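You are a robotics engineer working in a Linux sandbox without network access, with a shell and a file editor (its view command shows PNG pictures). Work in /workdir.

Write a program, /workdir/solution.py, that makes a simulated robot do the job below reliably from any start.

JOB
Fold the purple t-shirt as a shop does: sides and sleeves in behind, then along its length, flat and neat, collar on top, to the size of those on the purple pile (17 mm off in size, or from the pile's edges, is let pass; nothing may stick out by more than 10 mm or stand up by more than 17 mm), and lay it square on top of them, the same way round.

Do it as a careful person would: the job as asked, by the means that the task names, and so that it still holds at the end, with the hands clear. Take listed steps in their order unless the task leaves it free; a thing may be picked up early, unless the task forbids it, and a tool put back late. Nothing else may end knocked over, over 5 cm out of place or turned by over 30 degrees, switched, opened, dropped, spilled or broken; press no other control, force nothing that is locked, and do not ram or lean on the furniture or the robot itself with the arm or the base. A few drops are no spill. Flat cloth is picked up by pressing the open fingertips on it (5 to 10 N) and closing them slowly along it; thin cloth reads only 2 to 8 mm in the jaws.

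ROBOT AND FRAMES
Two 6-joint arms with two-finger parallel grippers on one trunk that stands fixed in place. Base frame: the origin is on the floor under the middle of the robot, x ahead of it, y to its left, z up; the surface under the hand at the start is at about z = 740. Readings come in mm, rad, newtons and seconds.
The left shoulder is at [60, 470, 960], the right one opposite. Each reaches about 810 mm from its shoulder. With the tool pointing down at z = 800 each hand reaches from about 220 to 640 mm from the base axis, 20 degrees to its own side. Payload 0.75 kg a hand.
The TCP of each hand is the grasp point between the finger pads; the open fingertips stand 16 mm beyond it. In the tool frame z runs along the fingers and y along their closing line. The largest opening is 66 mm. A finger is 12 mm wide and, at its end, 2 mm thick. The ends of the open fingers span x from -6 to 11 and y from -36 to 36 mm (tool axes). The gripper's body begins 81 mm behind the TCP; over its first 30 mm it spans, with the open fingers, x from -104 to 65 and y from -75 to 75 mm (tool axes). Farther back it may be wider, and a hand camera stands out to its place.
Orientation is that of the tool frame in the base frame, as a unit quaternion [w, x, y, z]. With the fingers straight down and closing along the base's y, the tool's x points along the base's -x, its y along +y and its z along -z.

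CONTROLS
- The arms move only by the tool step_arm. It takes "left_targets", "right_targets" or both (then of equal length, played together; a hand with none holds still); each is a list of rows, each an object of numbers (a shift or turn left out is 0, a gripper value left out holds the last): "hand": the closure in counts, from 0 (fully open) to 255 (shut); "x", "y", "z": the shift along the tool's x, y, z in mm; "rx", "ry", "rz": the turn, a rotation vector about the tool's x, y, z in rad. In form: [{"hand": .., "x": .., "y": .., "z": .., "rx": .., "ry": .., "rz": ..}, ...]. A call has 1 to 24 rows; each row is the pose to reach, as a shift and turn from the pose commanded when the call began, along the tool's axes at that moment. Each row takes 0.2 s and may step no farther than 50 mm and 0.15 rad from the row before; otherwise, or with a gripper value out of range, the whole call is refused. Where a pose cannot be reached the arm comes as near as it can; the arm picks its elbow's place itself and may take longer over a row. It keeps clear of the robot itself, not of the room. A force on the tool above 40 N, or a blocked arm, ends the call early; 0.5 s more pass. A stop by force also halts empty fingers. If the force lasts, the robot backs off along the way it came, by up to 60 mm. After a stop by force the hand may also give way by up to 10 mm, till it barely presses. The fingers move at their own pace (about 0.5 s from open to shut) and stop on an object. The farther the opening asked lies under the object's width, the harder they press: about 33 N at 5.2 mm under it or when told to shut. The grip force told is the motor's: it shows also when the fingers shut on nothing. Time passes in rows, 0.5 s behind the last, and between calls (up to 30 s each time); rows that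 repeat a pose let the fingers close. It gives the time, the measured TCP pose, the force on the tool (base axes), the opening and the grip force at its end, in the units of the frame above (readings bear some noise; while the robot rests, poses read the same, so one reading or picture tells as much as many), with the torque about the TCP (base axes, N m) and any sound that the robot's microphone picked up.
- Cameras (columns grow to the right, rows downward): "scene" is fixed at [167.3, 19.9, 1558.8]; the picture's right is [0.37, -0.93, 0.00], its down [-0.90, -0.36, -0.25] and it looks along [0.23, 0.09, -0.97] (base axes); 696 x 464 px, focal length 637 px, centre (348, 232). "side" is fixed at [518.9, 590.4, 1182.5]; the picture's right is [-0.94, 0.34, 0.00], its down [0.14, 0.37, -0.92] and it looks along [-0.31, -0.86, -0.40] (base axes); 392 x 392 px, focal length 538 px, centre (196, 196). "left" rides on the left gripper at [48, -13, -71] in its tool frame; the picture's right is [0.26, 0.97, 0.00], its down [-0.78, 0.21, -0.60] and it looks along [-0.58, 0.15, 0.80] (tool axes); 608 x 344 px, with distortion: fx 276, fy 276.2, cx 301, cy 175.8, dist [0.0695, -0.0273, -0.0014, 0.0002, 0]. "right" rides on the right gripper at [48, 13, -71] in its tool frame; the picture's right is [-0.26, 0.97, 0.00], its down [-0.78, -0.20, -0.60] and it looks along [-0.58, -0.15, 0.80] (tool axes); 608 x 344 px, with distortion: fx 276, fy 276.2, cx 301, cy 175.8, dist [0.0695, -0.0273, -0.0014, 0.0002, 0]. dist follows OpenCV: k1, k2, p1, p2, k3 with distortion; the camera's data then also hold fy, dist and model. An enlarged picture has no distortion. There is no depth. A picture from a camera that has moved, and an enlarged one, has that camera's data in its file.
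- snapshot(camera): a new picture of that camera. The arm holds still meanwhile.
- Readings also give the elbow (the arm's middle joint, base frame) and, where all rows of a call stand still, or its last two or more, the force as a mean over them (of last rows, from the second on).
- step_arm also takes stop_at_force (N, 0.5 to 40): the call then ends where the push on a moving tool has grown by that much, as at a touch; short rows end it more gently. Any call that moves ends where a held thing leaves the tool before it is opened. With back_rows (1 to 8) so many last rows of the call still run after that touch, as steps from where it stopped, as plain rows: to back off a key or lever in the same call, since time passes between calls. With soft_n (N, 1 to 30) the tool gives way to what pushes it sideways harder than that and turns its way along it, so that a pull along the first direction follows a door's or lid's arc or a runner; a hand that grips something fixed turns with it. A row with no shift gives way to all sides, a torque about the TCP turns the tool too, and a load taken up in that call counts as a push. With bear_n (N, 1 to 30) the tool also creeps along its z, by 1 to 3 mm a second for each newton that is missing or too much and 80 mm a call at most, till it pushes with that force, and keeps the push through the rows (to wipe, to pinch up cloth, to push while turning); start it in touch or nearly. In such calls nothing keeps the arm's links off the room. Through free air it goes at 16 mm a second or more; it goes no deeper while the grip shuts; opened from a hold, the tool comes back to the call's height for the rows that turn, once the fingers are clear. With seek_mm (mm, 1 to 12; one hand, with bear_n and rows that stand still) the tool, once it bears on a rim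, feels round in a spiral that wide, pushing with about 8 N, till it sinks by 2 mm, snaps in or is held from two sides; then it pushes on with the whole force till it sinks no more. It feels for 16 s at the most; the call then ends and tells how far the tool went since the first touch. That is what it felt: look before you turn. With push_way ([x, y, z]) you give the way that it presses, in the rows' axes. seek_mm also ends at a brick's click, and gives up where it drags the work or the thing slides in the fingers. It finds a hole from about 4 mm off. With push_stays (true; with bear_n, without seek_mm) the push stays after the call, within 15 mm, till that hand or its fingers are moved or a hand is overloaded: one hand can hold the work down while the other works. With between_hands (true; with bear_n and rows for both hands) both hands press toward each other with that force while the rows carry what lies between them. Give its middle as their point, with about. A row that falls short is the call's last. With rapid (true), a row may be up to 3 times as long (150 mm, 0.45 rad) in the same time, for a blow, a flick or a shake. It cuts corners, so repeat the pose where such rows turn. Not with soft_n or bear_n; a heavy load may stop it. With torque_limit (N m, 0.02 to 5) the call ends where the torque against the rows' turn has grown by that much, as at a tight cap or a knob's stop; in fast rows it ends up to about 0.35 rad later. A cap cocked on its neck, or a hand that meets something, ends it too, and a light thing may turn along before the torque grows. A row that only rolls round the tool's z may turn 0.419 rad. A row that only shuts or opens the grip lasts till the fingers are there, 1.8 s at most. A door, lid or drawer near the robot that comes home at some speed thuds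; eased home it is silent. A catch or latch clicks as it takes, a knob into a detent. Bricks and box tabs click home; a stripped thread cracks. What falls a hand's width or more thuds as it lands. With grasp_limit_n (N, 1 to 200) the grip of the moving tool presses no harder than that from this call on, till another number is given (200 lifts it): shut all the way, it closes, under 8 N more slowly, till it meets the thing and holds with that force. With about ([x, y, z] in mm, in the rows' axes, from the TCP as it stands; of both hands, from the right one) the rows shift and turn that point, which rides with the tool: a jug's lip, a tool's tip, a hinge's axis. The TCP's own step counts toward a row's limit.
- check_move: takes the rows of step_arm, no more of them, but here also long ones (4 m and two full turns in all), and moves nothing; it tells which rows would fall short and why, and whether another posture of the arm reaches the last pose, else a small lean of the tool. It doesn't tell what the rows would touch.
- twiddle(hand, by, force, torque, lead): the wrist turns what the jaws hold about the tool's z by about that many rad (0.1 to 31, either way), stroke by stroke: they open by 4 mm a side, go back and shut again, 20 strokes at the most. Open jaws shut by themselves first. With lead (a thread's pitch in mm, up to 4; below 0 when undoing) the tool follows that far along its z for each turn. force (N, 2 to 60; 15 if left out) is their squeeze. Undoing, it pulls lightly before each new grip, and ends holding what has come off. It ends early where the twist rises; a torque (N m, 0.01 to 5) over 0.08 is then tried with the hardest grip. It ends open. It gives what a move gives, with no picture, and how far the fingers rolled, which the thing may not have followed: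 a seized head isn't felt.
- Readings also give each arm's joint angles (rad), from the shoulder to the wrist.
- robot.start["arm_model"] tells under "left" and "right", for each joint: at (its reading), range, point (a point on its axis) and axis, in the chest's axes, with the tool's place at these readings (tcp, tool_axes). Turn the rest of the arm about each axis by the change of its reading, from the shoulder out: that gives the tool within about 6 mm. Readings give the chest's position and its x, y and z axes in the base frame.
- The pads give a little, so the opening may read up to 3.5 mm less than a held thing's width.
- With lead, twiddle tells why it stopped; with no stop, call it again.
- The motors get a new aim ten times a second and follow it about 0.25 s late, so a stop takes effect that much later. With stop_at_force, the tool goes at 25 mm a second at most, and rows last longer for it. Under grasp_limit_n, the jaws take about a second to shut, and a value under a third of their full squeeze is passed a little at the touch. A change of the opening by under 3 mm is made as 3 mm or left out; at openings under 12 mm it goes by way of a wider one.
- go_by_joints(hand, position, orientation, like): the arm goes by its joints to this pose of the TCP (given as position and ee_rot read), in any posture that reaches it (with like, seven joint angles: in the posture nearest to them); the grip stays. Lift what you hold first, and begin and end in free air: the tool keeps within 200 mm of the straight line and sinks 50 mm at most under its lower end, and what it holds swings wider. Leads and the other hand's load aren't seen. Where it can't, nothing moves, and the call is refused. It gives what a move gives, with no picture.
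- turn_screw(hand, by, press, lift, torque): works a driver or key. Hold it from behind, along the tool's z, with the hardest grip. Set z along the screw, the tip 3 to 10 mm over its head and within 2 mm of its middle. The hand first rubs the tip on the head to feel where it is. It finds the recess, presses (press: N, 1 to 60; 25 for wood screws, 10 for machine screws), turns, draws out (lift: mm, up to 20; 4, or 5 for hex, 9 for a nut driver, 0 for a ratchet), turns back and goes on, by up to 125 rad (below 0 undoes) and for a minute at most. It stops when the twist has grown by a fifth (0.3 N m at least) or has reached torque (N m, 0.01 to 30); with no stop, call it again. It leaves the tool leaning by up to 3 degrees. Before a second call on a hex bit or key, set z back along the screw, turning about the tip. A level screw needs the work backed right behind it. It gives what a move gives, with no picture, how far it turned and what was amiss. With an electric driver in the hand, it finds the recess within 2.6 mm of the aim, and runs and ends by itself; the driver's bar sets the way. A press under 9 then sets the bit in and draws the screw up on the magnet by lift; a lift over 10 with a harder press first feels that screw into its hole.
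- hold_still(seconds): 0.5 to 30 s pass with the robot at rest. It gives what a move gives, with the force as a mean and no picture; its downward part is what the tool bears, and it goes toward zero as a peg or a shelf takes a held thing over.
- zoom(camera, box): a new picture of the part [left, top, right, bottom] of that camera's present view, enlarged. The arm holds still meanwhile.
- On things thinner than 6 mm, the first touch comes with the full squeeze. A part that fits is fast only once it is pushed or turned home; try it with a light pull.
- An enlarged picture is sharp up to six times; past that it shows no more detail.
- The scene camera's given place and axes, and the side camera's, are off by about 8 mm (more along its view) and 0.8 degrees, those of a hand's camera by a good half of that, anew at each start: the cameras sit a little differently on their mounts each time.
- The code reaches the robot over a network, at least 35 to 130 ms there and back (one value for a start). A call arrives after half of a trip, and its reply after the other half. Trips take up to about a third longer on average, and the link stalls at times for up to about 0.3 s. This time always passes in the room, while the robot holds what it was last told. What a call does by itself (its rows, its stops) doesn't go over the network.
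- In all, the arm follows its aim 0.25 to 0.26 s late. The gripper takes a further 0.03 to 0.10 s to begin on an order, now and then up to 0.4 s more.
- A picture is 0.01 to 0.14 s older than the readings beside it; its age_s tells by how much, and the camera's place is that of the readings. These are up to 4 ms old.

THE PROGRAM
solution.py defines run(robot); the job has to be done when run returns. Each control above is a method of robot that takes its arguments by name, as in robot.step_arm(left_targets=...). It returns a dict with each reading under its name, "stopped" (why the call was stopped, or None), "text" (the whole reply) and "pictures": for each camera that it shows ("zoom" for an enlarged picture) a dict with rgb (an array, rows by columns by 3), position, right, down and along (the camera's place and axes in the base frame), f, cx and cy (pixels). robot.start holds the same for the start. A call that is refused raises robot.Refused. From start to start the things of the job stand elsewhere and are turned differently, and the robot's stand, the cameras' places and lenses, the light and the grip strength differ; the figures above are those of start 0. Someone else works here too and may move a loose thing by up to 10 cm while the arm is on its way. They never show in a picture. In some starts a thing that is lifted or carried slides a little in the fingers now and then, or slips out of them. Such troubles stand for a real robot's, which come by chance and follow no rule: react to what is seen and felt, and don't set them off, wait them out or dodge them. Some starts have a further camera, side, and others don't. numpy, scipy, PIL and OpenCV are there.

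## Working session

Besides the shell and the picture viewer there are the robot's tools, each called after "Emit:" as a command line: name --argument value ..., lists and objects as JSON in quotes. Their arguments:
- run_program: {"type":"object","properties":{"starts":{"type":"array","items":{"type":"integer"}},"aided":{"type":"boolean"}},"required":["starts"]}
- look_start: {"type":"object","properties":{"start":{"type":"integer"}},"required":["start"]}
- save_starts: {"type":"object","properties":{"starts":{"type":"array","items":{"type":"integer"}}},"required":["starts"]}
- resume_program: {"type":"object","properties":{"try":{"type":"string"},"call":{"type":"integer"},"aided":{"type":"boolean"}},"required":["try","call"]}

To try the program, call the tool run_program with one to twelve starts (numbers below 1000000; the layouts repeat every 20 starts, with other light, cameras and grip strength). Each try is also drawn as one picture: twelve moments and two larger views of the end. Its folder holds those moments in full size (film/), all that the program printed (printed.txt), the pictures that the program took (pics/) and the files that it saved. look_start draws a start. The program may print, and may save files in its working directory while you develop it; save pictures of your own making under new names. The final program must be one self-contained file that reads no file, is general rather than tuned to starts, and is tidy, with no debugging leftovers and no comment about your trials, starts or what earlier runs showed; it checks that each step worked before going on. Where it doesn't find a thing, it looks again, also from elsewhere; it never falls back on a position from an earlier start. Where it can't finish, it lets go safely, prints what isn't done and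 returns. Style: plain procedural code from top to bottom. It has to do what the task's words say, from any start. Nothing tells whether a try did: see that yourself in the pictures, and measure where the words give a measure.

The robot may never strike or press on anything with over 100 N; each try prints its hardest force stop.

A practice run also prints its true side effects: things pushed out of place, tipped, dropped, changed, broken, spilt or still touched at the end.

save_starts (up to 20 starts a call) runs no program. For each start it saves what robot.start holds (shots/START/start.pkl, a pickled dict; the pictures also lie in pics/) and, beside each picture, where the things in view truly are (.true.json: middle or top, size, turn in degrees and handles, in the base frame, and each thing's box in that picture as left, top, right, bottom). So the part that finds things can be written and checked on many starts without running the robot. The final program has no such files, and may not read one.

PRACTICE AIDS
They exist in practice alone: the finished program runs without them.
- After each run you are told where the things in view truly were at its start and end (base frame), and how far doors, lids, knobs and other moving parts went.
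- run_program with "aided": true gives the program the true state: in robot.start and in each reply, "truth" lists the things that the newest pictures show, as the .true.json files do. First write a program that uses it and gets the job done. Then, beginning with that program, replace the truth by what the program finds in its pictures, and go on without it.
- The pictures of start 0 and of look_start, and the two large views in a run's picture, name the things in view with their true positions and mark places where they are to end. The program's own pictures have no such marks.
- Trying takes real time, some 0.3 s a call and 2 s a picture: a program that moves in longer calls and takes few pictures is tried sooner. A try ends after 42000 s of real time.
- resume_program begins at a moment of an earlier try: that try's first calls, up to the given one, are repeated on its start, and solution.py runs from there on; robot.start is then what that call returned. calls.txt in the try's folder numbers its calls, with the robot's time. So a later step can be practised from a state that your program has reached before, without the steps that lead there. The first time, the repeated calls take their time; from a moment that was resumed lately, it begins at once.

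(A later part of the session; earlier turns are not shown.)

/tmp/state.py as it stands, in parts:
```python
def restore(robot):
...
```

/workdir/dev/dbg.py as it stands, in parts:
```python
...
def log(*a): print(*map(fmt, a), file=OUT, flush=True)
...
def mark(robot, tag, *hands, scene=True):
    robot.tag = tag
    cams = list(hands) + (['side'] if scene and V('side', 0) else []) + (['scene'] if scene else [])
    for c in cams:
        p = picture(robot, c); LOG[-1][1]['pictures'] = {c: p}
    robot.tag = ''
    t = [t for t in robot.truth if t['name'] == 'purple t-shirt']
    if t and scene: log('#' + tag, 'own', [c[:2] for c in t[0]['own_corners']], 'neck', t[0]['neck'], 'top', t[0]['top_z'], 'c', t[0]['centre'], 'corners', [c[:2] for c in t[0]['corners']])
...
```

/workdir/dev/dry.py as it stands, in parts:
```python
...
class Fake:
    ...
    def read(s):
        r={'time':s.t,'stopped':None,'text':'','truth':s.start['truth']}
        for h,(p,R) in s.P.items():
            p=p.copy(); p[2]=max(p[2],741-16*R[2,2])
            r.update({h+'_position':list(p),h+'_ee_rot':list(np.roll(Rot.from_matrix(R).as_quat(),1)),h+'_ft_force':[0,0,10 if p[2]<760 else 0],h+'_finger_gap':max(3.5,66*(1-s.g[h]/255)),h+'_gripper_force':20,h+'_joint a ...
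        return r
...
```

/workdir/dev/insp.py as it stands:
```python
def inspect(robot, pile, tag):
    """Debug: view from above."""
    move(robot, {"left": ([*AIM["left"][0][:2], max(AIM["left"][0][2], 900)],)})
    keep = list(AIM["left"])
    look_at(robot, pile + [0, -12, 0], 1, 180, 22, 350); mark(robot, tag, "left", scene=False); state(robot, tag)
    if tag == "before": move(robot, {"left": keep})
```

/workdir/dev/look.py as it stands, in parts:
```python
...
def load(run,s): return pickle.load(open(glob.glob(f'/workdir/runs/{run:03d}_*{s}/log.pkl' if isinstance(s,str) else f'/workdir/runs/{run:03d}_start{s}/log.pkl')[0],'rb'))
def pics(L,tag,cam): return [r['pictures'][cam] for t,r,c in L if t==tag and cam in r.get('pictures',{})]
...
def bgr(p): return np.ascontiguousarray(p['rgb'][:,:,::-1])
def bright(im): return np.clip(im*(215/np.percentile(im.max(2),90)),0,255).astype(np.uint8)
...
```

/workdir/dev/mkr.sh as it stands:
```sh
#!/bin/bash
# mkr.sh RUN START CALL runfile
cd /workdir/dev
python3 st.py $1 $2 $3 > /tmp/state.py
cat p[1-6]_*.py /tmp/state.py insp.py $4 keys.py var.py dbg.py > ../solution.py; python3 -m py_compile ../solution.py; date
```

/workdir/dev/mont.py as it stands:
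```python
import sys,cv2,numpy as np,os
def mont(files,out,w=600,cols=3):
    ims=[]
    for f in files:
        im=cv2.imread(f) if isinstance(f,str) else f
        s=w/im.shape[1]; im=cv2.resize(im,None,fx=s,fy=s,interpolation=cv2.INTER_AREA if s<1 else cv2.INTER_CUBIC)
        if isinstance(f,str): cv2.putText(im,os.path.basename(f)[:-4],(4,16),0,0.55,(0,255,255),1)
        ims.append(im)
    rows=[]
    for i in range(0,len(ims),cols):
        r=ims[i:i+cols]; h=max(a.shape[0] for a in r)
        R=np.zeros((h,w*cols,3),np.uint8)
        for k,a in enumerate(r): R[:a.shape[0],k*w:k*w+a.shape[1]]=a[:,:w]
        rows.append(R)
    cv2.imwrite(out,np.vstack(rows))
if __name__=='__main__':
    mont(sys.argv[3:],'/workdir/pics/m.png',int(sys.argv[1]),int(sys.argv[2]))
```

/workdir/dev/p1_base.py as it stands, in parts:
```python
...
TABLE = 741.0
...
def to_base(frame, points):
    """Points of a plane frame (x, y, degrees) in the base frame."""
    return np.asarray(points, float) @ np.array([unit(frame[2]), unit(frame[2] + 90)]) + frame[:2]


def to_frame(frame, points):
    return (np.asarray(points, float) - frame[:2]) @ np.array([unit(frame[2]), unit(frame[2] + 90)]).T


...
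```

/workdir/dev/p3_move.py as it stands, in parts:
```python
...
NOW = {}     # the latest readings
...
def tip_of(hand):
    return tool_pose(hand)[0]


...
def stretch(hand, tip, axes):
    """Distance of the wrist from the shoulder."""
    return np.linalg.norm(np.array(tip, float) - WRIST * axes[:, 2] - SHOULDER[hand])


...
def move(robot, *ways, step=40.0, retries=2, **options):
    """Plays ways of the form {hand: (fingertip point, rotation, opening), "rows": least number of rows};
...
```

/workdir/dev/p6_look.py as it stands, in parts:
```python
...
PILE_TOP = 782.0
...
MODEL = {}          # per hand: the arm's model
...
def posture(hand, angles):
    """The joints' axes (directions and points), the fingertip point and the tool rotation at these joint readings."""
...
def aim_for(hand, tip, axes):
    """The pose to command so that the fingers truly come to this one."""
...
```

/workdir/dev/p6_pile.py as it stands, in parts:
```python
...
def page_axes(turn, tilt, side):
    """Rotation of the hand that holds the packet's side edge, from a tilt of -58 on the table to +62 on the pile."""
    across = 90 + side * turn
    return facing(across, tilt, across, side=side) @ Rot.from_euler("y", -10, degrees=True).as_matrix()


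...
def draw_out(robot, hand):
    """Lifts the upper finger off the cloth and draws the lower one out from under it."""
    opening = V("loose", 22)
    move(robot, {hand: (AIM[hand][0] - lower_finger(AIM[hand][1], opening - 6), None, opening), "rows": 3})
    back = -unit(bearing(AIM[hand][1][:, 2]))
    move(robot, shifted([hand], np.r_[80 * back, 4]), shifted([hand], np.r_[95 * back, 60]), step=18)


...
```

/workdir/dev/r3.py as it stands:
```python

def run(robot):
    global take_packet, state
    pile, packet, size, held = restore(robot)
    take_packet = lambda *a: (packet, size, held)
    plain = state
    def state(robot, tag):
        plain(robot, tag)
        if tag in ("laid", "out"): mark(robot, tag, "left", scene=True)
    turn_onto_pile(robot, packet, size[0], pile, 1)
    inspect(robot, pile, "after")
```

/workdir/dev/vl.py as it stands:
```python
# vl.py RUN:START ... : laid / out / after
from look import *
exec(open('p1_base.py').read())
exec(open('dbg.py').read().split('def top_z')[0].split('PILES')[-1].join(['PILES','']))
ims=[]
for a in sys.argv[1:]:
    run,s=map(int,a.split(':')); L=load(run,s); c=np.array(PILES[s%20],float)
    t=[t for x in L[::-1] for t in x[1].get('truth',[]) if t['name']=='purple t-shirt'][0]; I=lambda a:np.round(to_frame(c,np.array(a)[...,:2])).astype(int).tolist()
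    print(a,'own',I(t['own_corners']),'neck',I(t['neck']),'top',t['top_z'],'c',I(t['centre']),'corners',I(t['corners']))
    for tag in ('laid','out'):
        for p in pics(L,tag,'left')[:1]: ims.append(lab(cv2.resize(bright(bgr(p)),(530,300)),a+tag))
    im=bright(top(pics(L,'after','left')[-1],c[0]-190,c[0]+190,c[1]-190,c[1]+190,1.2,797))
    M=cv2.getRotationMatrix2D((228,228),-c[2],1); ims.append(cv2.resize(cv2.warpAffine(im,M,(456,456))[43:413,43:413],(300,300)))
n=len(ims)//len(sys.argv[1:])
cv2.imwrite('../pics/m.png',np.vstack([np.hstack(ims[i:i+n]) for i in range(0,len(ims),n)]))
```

View /workdir/pics/m.png

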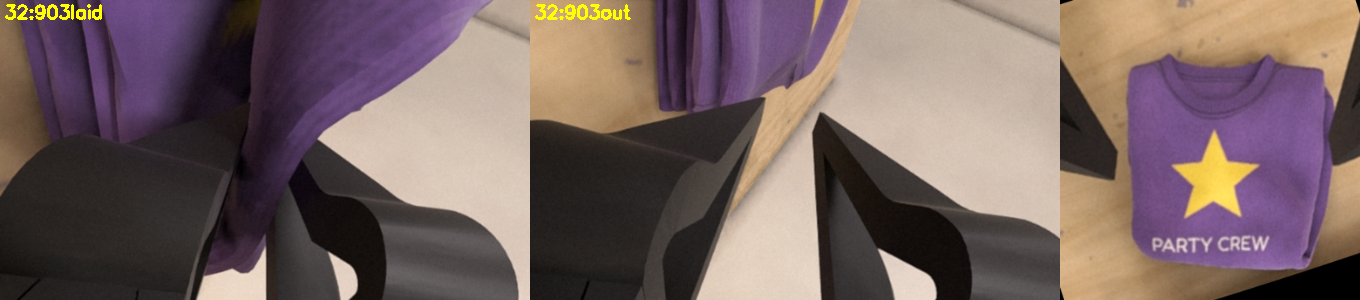

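View /workdir/runs/032_start903/film.png

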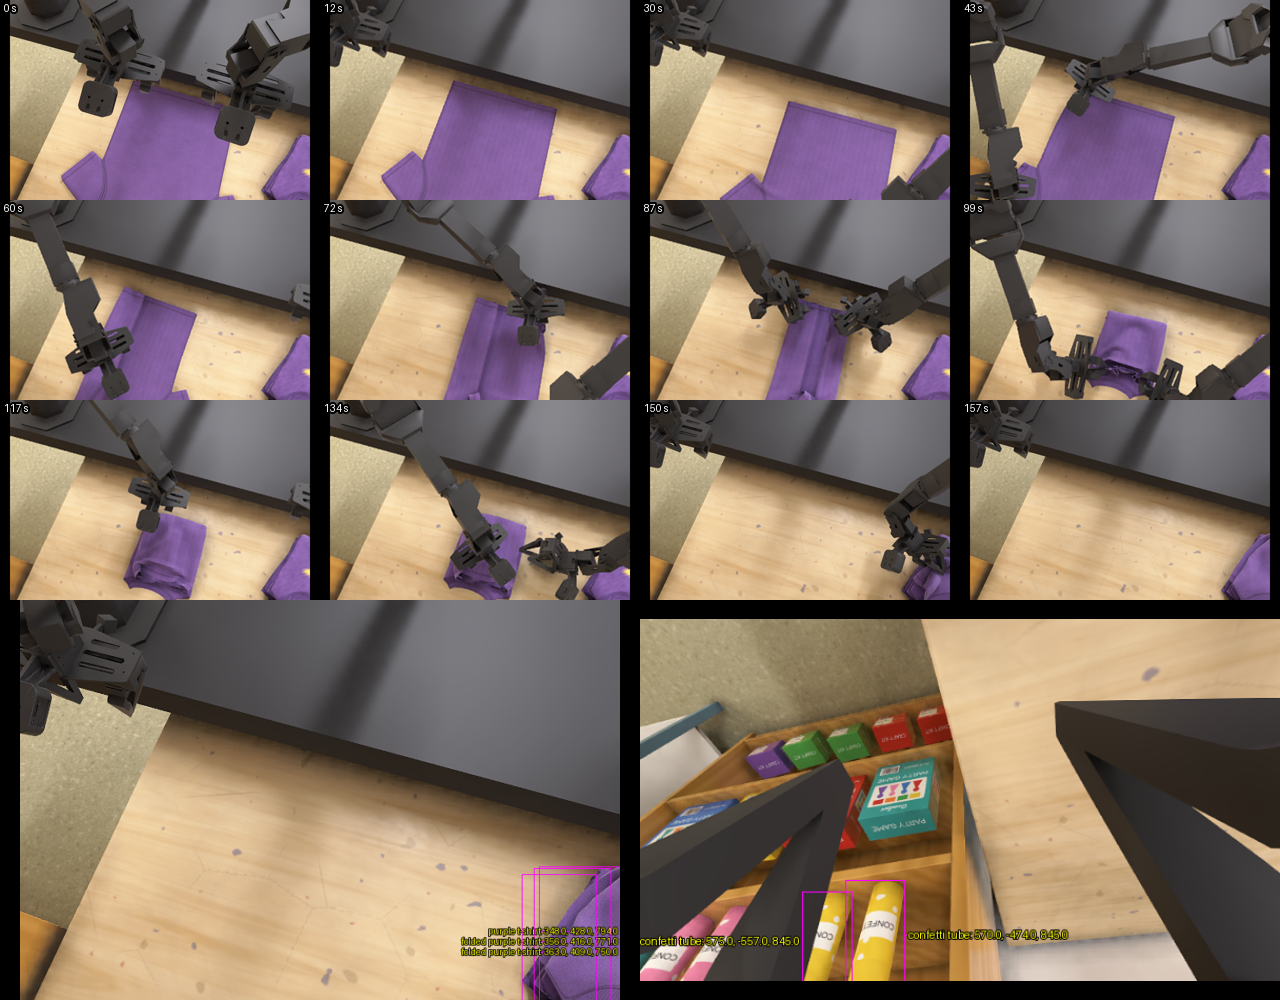

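```bash
cd /workdir/dev; cat > r4.py <<'E'

def run(robot):
    pile, packet, size, held = restore(robot); side = 1; hand = "left"
    hanging, half = abs(held[1]) + size[1] / 2, size[1] / 2
    pile = np.r_[to_base(pile, [-1, -2 * side]), pile[2]]
    def way(across, height, tilt, rows=1):
        tip = np.r_[to_base(pile, [held[0], side * across]), PILE_TOP + height]
        while stretch(hand, tip, page_axes(pile[2], tilt, side)) > 571 and abs(tilt) > 2:
            tilt -= np.sign(tilt)
        return {hand: aim_for(hand, tip, page_axes(pile[2], tilt, side)), "rows": rows}
    low, over, top = 78, half + 105, hanging - 41 + 3
    move(robot, {hand: ([*(tip_of(hand)[:2] + [0, 40 * side]), TABLE + low], page_axes(packet[2], -50, side))},
         way(-half - 40, low - 33, -50), way(-half + 20, low - 15, -50), way(half - 60, low, -45),
         way(half + 15, low, -35), way(over - 25, low, -16), way(over, top, 8), way(over - 55, top, 32),
         way(half - 15, top, 62, 2), step=85, rapid=True)
    mark(robot, "s", "left")
    for ways in ([way(half - 75, top, 66, 2)], [way(half - 75, top + 30, 66), way(half - 75, top - 25, 66), way(half - 75, top, 66)], [way(half - 115, 70, 66, 2)], [way(half - hanging + 8, 45, 64, 2)], [way(half - hanging, 24, 62)]):
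        move(robot, *ways, step=85, rapid=True); mark(robot, "s", "left")
    draw_out(robot, hand); state(robot, "out")
    inspect(robot, pile, "after")
E
./mkr.sh 31 903 114 r4.py
```

```text
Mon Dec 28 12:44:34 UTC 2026
```

Emit:
resume_program --try "031_start903" --call 114 --aided true

```text
start 903: the program ran to its end; ended at 161 s after 24 calls; force stops 0; side effects: none; picture: runs/033_start903/film.png
truly, at the start (base frame, mm): purple t-shirt middle [431.0, 20.0, 742.0], its own corners (two of the hem, then the upper outer ends) [[200.0, -147.0, 742.0], [200.0, 186.0, 742.0], [546.0, 272.0, 743.0], [546.0, -232.0, 743.0]], the middle of its top edge [634.0, 20.0, 742.0], 100% lying open; folded purple t-shirt middle [357.0, 418.0, 771.0], turned -108.0 degrees; folded purple t-shirt middle [363.0, 409.0, 750.0], turned -111.0 degrees
truly, at the end (base frame, mm): purple t-shirt middle [352.0, 432.0, 794.0], its own corners (two of the hem, then the upper outer ends) [[484.0, 469.0, 788.0], [412.0, 345.0, 789.0], [391.0, 439.0, 786.0], [408.0, 424.0, 786.0]], the middle of its top edge [452.0, 400.0, 783.0], 30% lying open; folded purple t-shirt middle [357.0, 418.0, 771.0], turned -109.0 degrees; folded purple t-shirt middle [363.0, 409.0, 750.0], turned -111.0 degrees; confetti tube middle [570.0, -474.0, 845.0], turned -95.0 degrees; bubble tub middle [568.0, -467.0, 1172.0], turned -89.0 degrees; confetti tube middle [575.0, -557.0, 845.0], turned -88.0 degrees
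```

```bash
cd /workdir/dev; grep "^#" ../runs/033_start903/out.txt | sed 's/own.*top/top/' | cut -c1-60; python3 vl.py 33:903; cp ../pics/m.png /tmp/a.png; python3 - <<'E'
from look import *
L=load(33,903); A=[cv2.resize(np.rot90(bright(bgr(p))),(226,400)) for p in pics(L,'s','left')]
B=[cv2.resize(bright(bgr(p))[200:464,500:696],(226,304)) for p in pics(L,'s','scene')]
a=cv2.imread('/tmp/a.png'); im=np.vstack([np.hstack(A),np.hstack(B)]); pad=np.zeros((704,300,3),np.uint8); pad[:300]=a[:,-300:]
cv2.imwrite('../pics/m.png',np.hstack([im,pad]))
E
```

```text
#s top 909.0 c [380.0, 508.0, 821.0] corners [[309.0, 562.0]
#s top 900.0 c [367.0, 470.0, 829.0] corners [[311.0, 552.0]
#s top 894.0 c [365.0, 468.0, 823.0] corners [[308.0, 552.0]
#s top 875.0 c [358.0, 445.0, 818.0] corners [[312.0, 549.0]
#s top 860.0 c [357.0, 439.0, 807.0] corners [[305.0, 545.0]
#s top 853.0 c [356.0, 436.0, 800.0] corners [[306.0, 544.0]
#out top [825.0] pile [357.0, 418.0, 771.0, -109.0]
#after top [825.0] pile [357.0, 418.0, 771.0, -109.0]
33:903 own [[105, 88], [75, -52], [26, 30], [47, 21]] neck [96, 12] top 825.0 c [-9, 12] corners [[-88, 105], [-111, -65], [65, -107], [103, 107]]
```

View /workdir/pics/m.png

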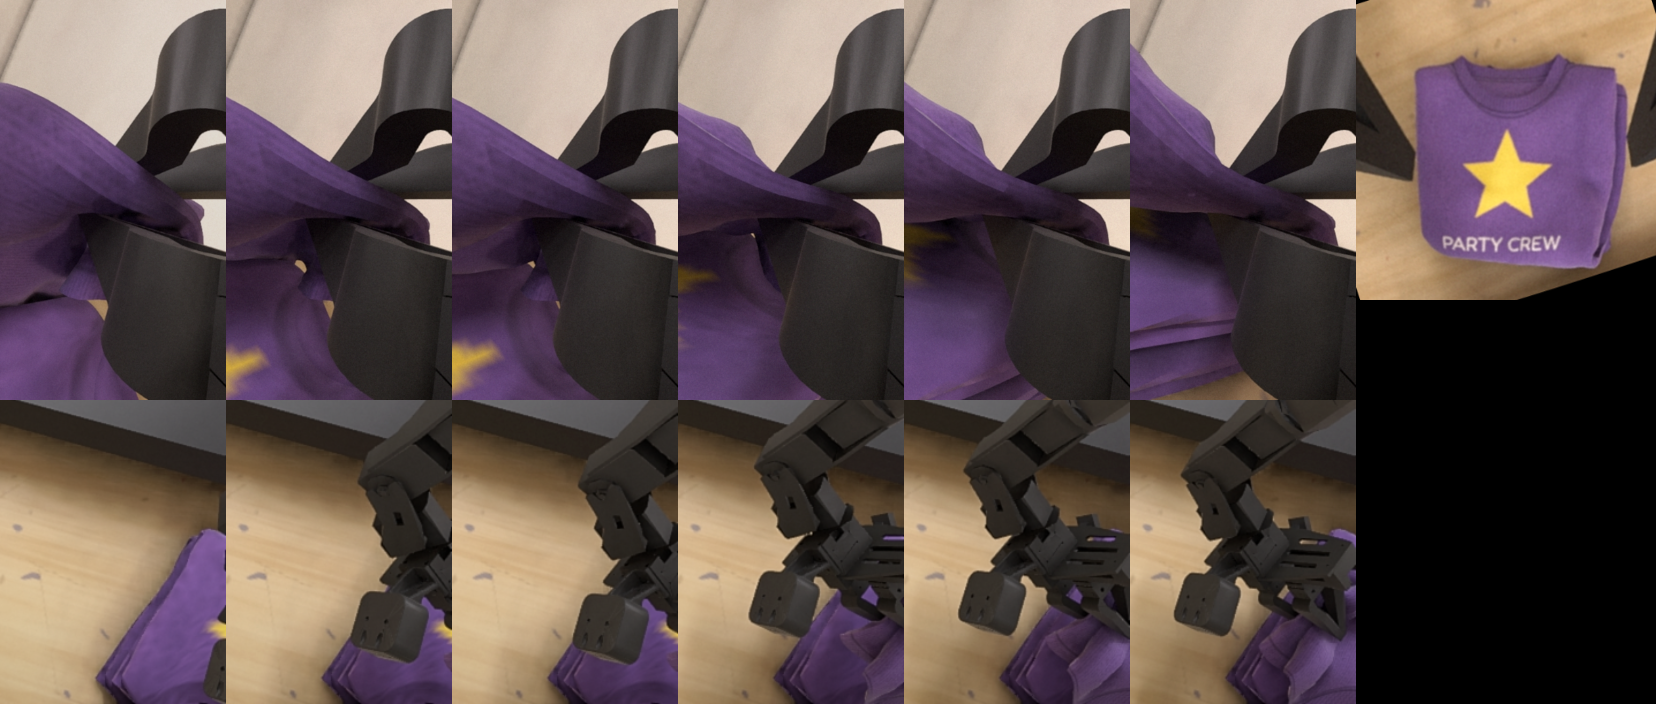

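```bash
cd /workdir/dev; cat > t11.py <<'E'
from look import *
import re
for f in ('p1_base','p2_vis','p3_move','p6_look'): exec(open(f+'.py').read())
np.set_printoptions(suppress=True,linewidth=200,precision=1)
NOW.update({'chest position':[0,0,960],'chest axes':np.eye(3)}); R=[]
for d in sorted(glob.glob('../runs/028_start*')+glob.glob('../runs/031_start*')):
    s=int(d.split('start')[1]); T=open(d+'/out.txt').read().split('\n'); g=lambda k:[[float(x) for x in re.findall(r'-?\d+\.?\d*|nan',l)] for l in T if l.startswith(k)]
    if not g('error'): continue
    L=pickle.load(open(d+'/log.pkl','rb')); MODEL.update(pickle.load(open(f'/workdir/shots/{s%20}/start.pkl','rb'))['arm_model'])
    off=np.radians(g('fit')[0][:7]); i=[k for k,x in enumerate(L) if x[0]=='scooped'][0]
    q=L[i-1][1]['left_joint angles']; rot=np.degrees(off@posture('left',q)['turns'])
    tops=[x['top_z'] for x in L[i+1][1]['truth'] if x['name']=='purple t-shirt']
    tag='before' if '031' in d else 'after'; j=[k for k,x in enumerate(L) if x[0]==tag][0]
    t=[x for x in L[j][1]['truth'] if x['name']=='purple t-shirt'][0]; pile=np.array(g('pile')[-1][:3]); C=to_frame(pile,np.array(t['corners'])[:,:2])
    c=lambda sx,sy:C[np.argmax(C@[sx,sy])]
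    skew=np.degrees((c(1,1)[1]+c(1,-1)[1]-c(-1,1)[1]-c(-1,-1)[1])/400); skew2=np.degrees((c(1,-1)[0]+c(-1,-1)[0]-c(1,1)[0]-c(-1,1)[0])/360)
    R.append((g('error')[-1][0],*rot,tops[0],t['top_z'],skew,skew2,*to_frame(pile,t['centre'][:2]),*to_frame(pile,t['neck'][:2]),(c(-1,1)+c(-1,-1))[0]/2,g('packet')[-1][3],d[8:]))
print('err rx ry rz laid end skew skew2 cx cy neckx necky crease len')
for r in sorted(R): print(np.array(r[:-1]),r[-1])
E
python3 t11.py
```

```text
err rx ry rz laid end skew skew2 cx cy neckx necky crease len
[ -21.9   -2.3    0.3    2.8  841.   816.     6.    -0.8   -9.7   11.3   91.2   24.4 -106.7  224.8] 031_start918
[-17.7  -0.9   0.8   2.1 835.  821.    2.3  -2.7  -2.   -1.1 101.6  16.1 -96.9 223.2] 031_start12
[-16.2  -2.1   0.2   0.5 799.  823.    3.8  -0.9  -2.1  -4.   95.4  10.7 -96.5 220.5] 028_start0
[ -14.9   -2.2    3.5    4.4  839.   821.     6.4    4.3  -16.1    1.8   87.2   27.8 -112.7  222.5] 028_start13
[ -12.2   -5.5   -1.5    0.1  841.   814.     2.3    2.6  -12.1    4.    83.4   27.2 -106.6  236.3] 028_start8
[ -11.7   -2.9    1.     2.6  840.   816.     5.3    0.3  -15.6    5.5   86.6   26.7 -111.6  226.6] 031_start14
[-10.5  -0.7   1.    1.  848.  822.    4.5  -2.1  -5.6  -2.3  94.3  15.9 -98.5 220.7] 031_start17
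[ -10.3   -1.2    0.6    1.   851.   824.     1.4   -0.7   -3.1    3.1  103.3   15.5 -100.2  223.5] 028_start17
[ -6.2  -1.9   0.3   0.1 838.  820.    1.6  -4.9  -8.7   0.6  92.2   5.1 -99.9 227. ] 031_start928
[  -5.    -1.3   -3.3   -1.4  830.   817.    -0.2   -2.2  -14.1    2.1   91.2   11.5 -112.7  227.2] 028_start5
[  -3.9   -1.3   -4.2   -1.8  832.   817.    -1.8   -6.2  -17.9    2.8   88.9   16.7 -111.3  230. ] 031_start905
[   2.2   -2.1    0.7    0.7  834.   816.    -3.3   -3.4  -19.8    1.8   85.6    6.8 -113.5  230.6] 031_start921
[   2.3   -1.8   -0.9   -2.1  841.   820.    -1.8   -5.1   -5.1   -7.3  102.6   -6.9 -103.4  229.4] 028_start15
[   8.9    1.4   -2.7   -1.2  855.   819.     3.     0.3  -30.2    0.8   72.    12.6 -123.5  226. ] 028_start19
[   9.     1.9   -3.    -1.3  838.   826.     0.3   -3.4  -27.3    1.6   77.3    5.  -120.9  232.4] 031_start19
[ 14.4   0.7  -2.   -3.4 859.  828.   -3.5  -5.9 -14.2  -6.1  84.5  -4.7 -96.6 224.6] 031_start11
[  15.     1.7    2.     0.1  854.   816.    -3.6   -1.8  -11.8  -13.1  100.9  -12.9 -109.6  231.6] 028_start10
[  24.7    2.3   -1.7   -1.9  856.   832.    -2.8   -4.6  -26.7   -7.3   83.3   -3.7 -113.2  230.1] 031_start2
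[  27.1    3.4   -4.1   -3.2  850.   818.    -6.9   -9.2  -20.7   -9.1   90.2  -13.6 -116.2  235.1] 031_start923
[ 28.5   4.   -3.3  -3.4 850.  850.   -0.1   3.4 -11.2   4.7  96.5  -2.1 -74.5 236.6] 031_start903
```

```bash
cd /workdir/dev; cat >> t11.py <<'E'
A=np.array([r[:-1] for r in R if r[-1]!='031_start903']); names=[r[-1] for r in R if r[-1]!='031_start903']
H=np.array([[float(x) for x in re.findall(r'-?\d+\.?\d*',[l for l in open('../runs/'+n+'/out.txt') if l.startswith('held')][-1])][:2] for n in names])
F=dict(err=A[:,0],rx=A[:,1],ry=A[:,2],rz=A[:,3],len=A[:,13]-226,hx=H[:,0]-12,hy=H[:,1]-45)
import itertools
for tn,y in (('skew',A[:,6]),('skew2',A[:,7]),('laid',np.maximum(A[:,4],835))):
    out=[]
    for k in (1,2,3):
        for c in itertools.combinations(F,k):
            X=np.c_[np.ones(len(A)),np.array([F[n] for n in c]).T]; b=np.linalg.lstsq(X,y,rcond=None)[0]; h=np.diag(X@np.linalg.pinv(X))
            out.append((np.sqrt(np.mean(((y-X@b)/(1-h))**2)),c,b))
    print(tn,'sd',round(y.std(),1))
    for o in sorted(out,key=lambda o:o[0])[:5]: print('  ',round(o[0],2),o[1],np.round(o[2],2).tolist())
E
python3 t11.py | tail -18
```

```text
skew sd 3.6
   1.75 ('err', 'hx', 'hy') [0.71, -0.27, -0.36, -0.4]
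   1.82 ('err', 'hy') [0.5, -0.27, -0.49]
   1.9 ('err', 'rz', 'hy') [0.57, -0.22, 0.37, -0.43]
   1.92 ('err', 'rz', 'hx') [0.82, -0.17, 0.55, -0.52]
   1.94 ('err', 'rx', 'hy') [0.44, -0.26, -0.11, -0.51]
skew2 sd 3.1
   2.29 ('rz',) [-2.36, 1.15]
   2.41 ('ry', 'rz') [-2.47, -0.18, 1.3]
   2.43 ('err', 'rz') [-2.39, -0.02, 1.05]
   2.48 ('rz', 'hx') [-2.22, 1.15, -0.2]
   2.53 ('rx', 'rz') [-2.62, -0.32, 0.97]
laid sd 8.0
   6.12 ('ry', 'rz', 'hy') [845.58, 2.52, -3.22, -1.33]
   6.25 ('err', 'hy') [844.27, 0.24, -1.02]
   6.28 ('err', 'ry', 'hy') [844.94, 0.31, 0.89, -0.93]
   6.53 ('err', 'rz', 'hy') [844.29, 0.25, 0.13, -1.0]
   6.68 ('err', 'ry') [844.87, 0.44, 1.13]
```

```bash
cd /workdir/dev && cat mk.sh mkr.sh && wc -l p*.py && cat p1_base.py p2_vis.py
```

```text
#!/bin/bash
cd /workdir/dev
if [ "$1" = final ]; then cat p[1-7]_*.py | grep -v '#D$' > ../solution.py
else cat p[1-7]_*.py insp.py keys.py var.py dbg.py > ../solution.py; fi
python3 -m py_compile ../solution.py; date
#!/bin/bash
# mkr.sh RUN START CALL runfile
cd /workdir/dev
python3 st.py $1 $2 $3 > /tmp/state.py
cat p[1-6]_*.py /tmp/state.py insp.py $4 keys.py var.py dbg.py > ../solution.py; python3 -m py_compile ../solution.py; date
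   64 p1_base.py
  165 p2_vis.py
  321 p3_move.py
  161 p4_side.py
  109 p5_len.py
  162 p6_look.py
  152 p6_pile.py
   43 p7_run.py
   12 ps.py
   77 pv.py
 1266 total
import cv2
import numpy as np
from scipy.optimize import least_squares
from scipy.spatial import cKDTree
from scipy.spatial.transform import Rotation as Rot

HANDS = ("left", "right")
SHOULDER = {"left": np.array([60.0, 470, 960]), "right": np.array([60.0, -470, 960])}
SIGN = {"left": 1, "right": -1}
TABLE = 741.0
TIP = 16.0      # the fingertips stand this far beyond the TCP
WRIST = 216.0   # the wrist joint lies this far behind the fingertips

# Half outline of the shirt in its own frame: x from the hem to the collar, y from its middle.
HALF_SHIRT = np.array([(0, 166.5), (264, 166.5), (249, 204.5), (338, 260.5), (346, 252), (396, 172),
                       (439, 66), (450.5, 53), (440.5, 37.5), (434, 10), (434, 0)], float)
SHIRT = np.vstack([HALF_SHIRT, (HALF_SHIRT[::-1] * [1, -1])[1:]])
HEM_CORNER, SLEEVE_CORNER = HALF_SHIRT[0], HALF_SHIRT[3]
SHOULDER_X, COLLAR_X = 429.0, 448.0
PURPLE = np.array([114.0, 86, 142])


class Failed(Exception):
    """A step that could not be done."""


# ---------------------------------------------------------------- plane geometry

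def unit(azimuth):
    return np.array([np.cos(np.radians(azimuth)), np.sin(np.radians(azimuth))])


def bearing(v):
    return np.degrees(np.arctan2(v[1], v[0]))


def to_base(frame, points):
    """Points of a plane frame (x, y, degrees) in the base frame."""
    return np.asarray(points, float) @ np.array([unit(frame[2]), unit(frame[2] + 90)]) + frame[:2]


def to_frame(frame, points):
    return (np.asarray(points, float) - frame[:2]) @ np.array([unit(frame[2]), unit(frame[2] + 90)]).T


def outline_distance(points, polygon):
    """Signed distance of each point from the nearest side of a closed polygon."""
    sides = np.roll(polygon, -1, 0) - polygon
    rel = points[:, None] - polygon
    along = np.clip((rel * sides).sum(-1) / (sides * sides).sum(-1), 0, 1)
    rel = rel - along[..., None] * sides
    dist = np.linalg.norm(rel, axis=-1)
    i, k = np.arange(len(points)), dist.argmin(1)
    return dist[i, k] * np.sign(sides[k, 0] * rel[i, k, 1] - sides[k, 1] * rel[i, k, 0])


def fit_line(u, v, slope_weight=30.0):
    """Robust line v(u) as polynomial coefficients; a short stretch is taken as nearly level."""
    middle = np.median(u)
    keep = slice(None, None, max(1, len(u) // 80))
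    fit = least_squares(lambda c: np.r_[c[0] * (u[keep] - middle) + c[1] - v[keep], slope_weight * c[0]],
                        [0, np.median(v)], loss="soft_l1", f_scale=1.5, x_scale=[0.01, 1]).x
    return np.array([fit[0], fit[1] - fit[0] * middle])


# ---------------------------------------------------------------- pictures

def lens(pic):
    matrix = np.array([[pic["f"], 0, pic["cx"]], [0, pic.get("fy", pic["f"]), pic["cy"]], [0, 0, 1.0]])
    return matrix, np.array(pic.get("dist", np.zeros(5)), float)


def project(pic, points, place, axes):
    local = (np.array(points, float).reshape(-1, 3) - place) @ axes
    return cv2.projectPoints(local, np.zeros(3), np.zeros(3), *lens(pic))[0].reshape(-1, 2)


def on_plane(pic, pixels, z):
    """Where the pixels' rays meet the level plane at height z (x, y)."""
    if len(pixels) == 0:
        return np.zeros((0, 2))
    flat = cv2.undistortPoints(np.array(pixels, float).reshape(-1, 1, 2), *lens(pic)).reshape(-1, 2)
    rays, place = np.c_[flat, np.ones(len(flat))] @ pic["axes"].T, pic["place"]
    return place[:2] + rays[:, :2] * ((z - place[2]) / np.minimum(rays[:, 2], -1e-3))[:, None]


def colour_masks(pic, darkest=40):
    """Masks of the purple cloth and of the wooden top. The cloth's colour tells the picture's colour cast."""
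    rgb = cv2.GaussianBlur(pic["rgb"], (0, 0), 0.8).astype(np.float32) + 4
    r, g, b = np.moveaxis(rgb, 2, 0)
    purple = (np.log(b / g) > 0.17) & (r > g) & (b > 45)
    if purple.sum() > 500:
        cast = np.median(rgb[purple], 0) / PURPLE
        r, g, b = np.moveaxis(rgb * cast.mean() / cast, 2, 0)
    wood = (np.log(r / b) > np.where(r > 70, 0.15, 0.3)) & (np.log(g / b) > np.where(r > 110, 0.02, 0.08)) & (r > darkest)
    return cv2.morphologyEx(purple.astype(np.uint8), cv2.MORPH_OPEN, np.ones((3, 3))), wood.astype(np.uint8)


def on_table_border(px, wood, shadow):
    """Those pixels that border on the table, or on a shadow so many pixels wide, and not on the picture's rim."""
    inside = np.all((px > 2) & (px < np.array(wood.shape[::-1]) - 3), axis=1)
    return px[inside & (cv2.dilate(wood, np.ones((2 * shadow + 1,) * 2))[px[:, 1], px[:, 0]] > 0)]


def edge_pixels(pic):
    """Pixels of the cloth's outline; where an arm hides it, they are left out."""
    purple, wood = colour_masks(pic)
    contours = cv2.findContours(purple, cv2.RETR_EXTERNAL, cv2.CHAIN_APPROX_NONE)[0]
    contours = [c.reshape(-1, 2) for c in contours if cv2.contourArea(c) > 150]
    return on_table_border(np.vstack(contours), wood, 3) if contours else np.zeros((0, 2))


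def edge_points(pic, z=TABLE + 1):
    return on_plane(pic, edge_pixels(pic), z)


def top_map(pic, z, cell=5.0):
    """Grid over the table: +1 cloth, -1 wood, 0 unseen. Index (i, j) lies at origin + cell * (i, j)."""
    origin = np.array([-100.0, -600.0])
    total = np.zeros((int(1100 / cell), int(1500 / cell)), np.float32)
    purple, wood = colour_masks(pic)
    pixels = np.argwhere(np.ones_like(purple))[:, ::-1]
    index = np.round((on_plane(pic, pixels, z) - origin) / cell).astype(int)
    ok = np.all((index >= 0) & (index < total.shape), axis=1)
    np.add.at(total, tuple(index[ok].T), (purple.astype(np.float32) - wood).ravel()[ok])
    return np.sign(total), origin, cell


def search_shape(pic, polygon, z, turns, around=None):
    """Coarse frame (x, y, degrees) in which the polygon covers most cloth and least wood, anywhere or near a place."""
    grid, origin, cell = top_map(pic, z)
    if around is not None:
        grid[np.linalg.norm(origin + cell * np.moveaxis(np.indices(grid.shape), 0, 2) - around, axis=2) > 260] = -1
    grid[grid < 0] = -2
    best = (-np.inf, None)
    for turn in turns:
        corners = to_base([0, 0, turn], polygon) / cell
        low = np.floor(corners.min(0))
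        stamp = np.zeros(np.ceil(corners.max(0) - low).astype(int) + 1, np.float32)
        cv2.fillPoly(stamp, [np.round(corners - low).astype(np.int32)[:, ::-1]], 1.0)
        score = cv2.matchTemplate(grid, stamp, cv2.TM_CCORR) / stamp.sum()
        at = np.unravel_index(score.argmax(), score.shape)
        if score[at] > best[0]:
            best = (score[at], np.r_[origin + cell * (at - low), turn])
    return best[1]


def fit_shape(points, polygon, frame, part=None, gates=(40, 18, 8)):
    """Refines the frame so that the polygon lies on the edge points (those in the given part of it).
    Returns the frame, or None where too little of the outline is seen."""
    guess = frame = np.array(frame, float)
    for gate in gates:
        local = to_frame(frame, points)
        near = np.abs(outline_distance(local, polygon)) < gate if len(points) else np.zeros(0, bool)
        if part is not None:
            near &= part(local)
        if near.sum() < 60:
            return None
        used = points[near][::max(1, near.sum() // 200)]
        frame = frame + least_squares(
            lambda step: np.r_[outline_distance(to_frame(frame + step, used), polygon), 0.05 * (frame + step - guess)],
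            np.zeros(3), loss="soft_l1", f_scale=2.0).x
    return frame


def corner_near(points, expected, direction, radius=45):
    """The edge point farthest along the azimuth near the expected corner; None if there is no edge."""
    points = points[np.linalg.norm(points - expected, axis=1) < radius]
    if len(points) < 10:
        return None
    reach = points @ unit(direction)
    log("corner", points[reach > reach.max() - 2].mean(0) - expected)  #D
    return points[reach > reach.max() - 2].mean(0)


def side_line(points, frame, side, span, band=(55, 135)):
    """Line |y|(x), in the frame, of the edge on that side (+1 left, -1 right) within span; None if unseen."""
    x, y = (to_frame(frame, points) * [1, side]).T
    near = (x > span[0]) & (x < span[1]) & (y > band[0]) & (y < band[1])
    return fit_line(x[near], y[near]) if near.sum() >= 25 else None


def middle_line(points, frame, span):
    """The frame moved onto the middle between the two side edges, and the half width as a line; None if unseen."""
    for band in ((55, 135), (70, 118)):
        left, right = (side_line(points, frame, side, span, band) for side in (1, -1))
        if left is None or right is None:
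            return None
        slope, offset = (left - right) / 2
        frame = np.r_[to_base(frame, [0, offset]), frame[2] + np.degrees(slope)]
    return frame, (left + right) / 2


def end_of(points, frame, span, across, percentile=50):
    """Place along the frame's x of the edge within span, judged where |y| is within across; None if unseen."""
    x, y = to_frame(frame, points).T
    near = (x > span[0]) & (x < span[1]) & (np.abs(y) >= across[0]) & (np.abs(y) < across[1])
    return np.percentile(x[near], percentile) if near.sum() >= 12 else None


def collar_of(points, frame, expected, slack=35):
    """Place along the frame's x of the collar's tips, from as much of the neck and the shoulders as is seen."""
    x, y = to_frame(frame, points).T
    tips = x + COLLAR_X - np.interp(np.abs(y), HALF_SHIRT[:4:-1, 1], HALF_SHIRT[:4:-1, 0])
    near = (np.abs(y) < 78) & (np.abs(tips - expected) < slack)
    return np.median(tips[near]) if near.sum() >= 12 else None


def shade_of(pic):
    """A measure that is low on the grippers, which are darker and greyer than the cloth and the wood."""
    rgb = cv2.GaussianBlur(pic["rgb"], (0, 0), 0.8).astype(np.float32)
    return 2 * np.ptp(rgb, axis=2) + rgb.max(2)


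def fingertip_in(pic, expected, pointing, radius=48):
    """Where the picture shows the tip of a finger that points along the azimuth; None if there is none.
    It is looked for around the expected point, at that height."""
    frame = np.r_[expected[:2], pointing]
    local = np.moveaxis(np.indices((2 * radius, 2 * radius)), 0, 2).reshape(-1, 2) - radius
    pixels = project(pic, np.c_[to_base(frame, local), np.full(len(local), expected[2])], pic["place"], pic["axes"])
    window = cv2.remap(shade_of(pic), pixels.reshape(2 * radius, 2 * radius, 2).astype(np.float32), None, cv2.INTER_LINEAR)
    finger, ground = np.percentile(window[:radius // 2], 12), np.percentile(window[-radius // 2:], 30)
    dark = cv2.morphologyEx((window < 0.55 * finger + 0.45 * ground).astype(np.uint8), cv2.MORPH_OPEN, np.ones((4, 4)))
    count, labels, stats, _ = cv2.connectedComponentsWithStats(dark)
    if count < 2 or finger > 0.75 * ground:
        return None
    points = np.argwhere(labels == 1 + stats[1:, 4].argmax()) - radius
    end = points[:, 0].max()
    return to_base(frame, [end, points[points[:, 0] > end - 12, 1].mean()]) if end < radius - 3 else None
```

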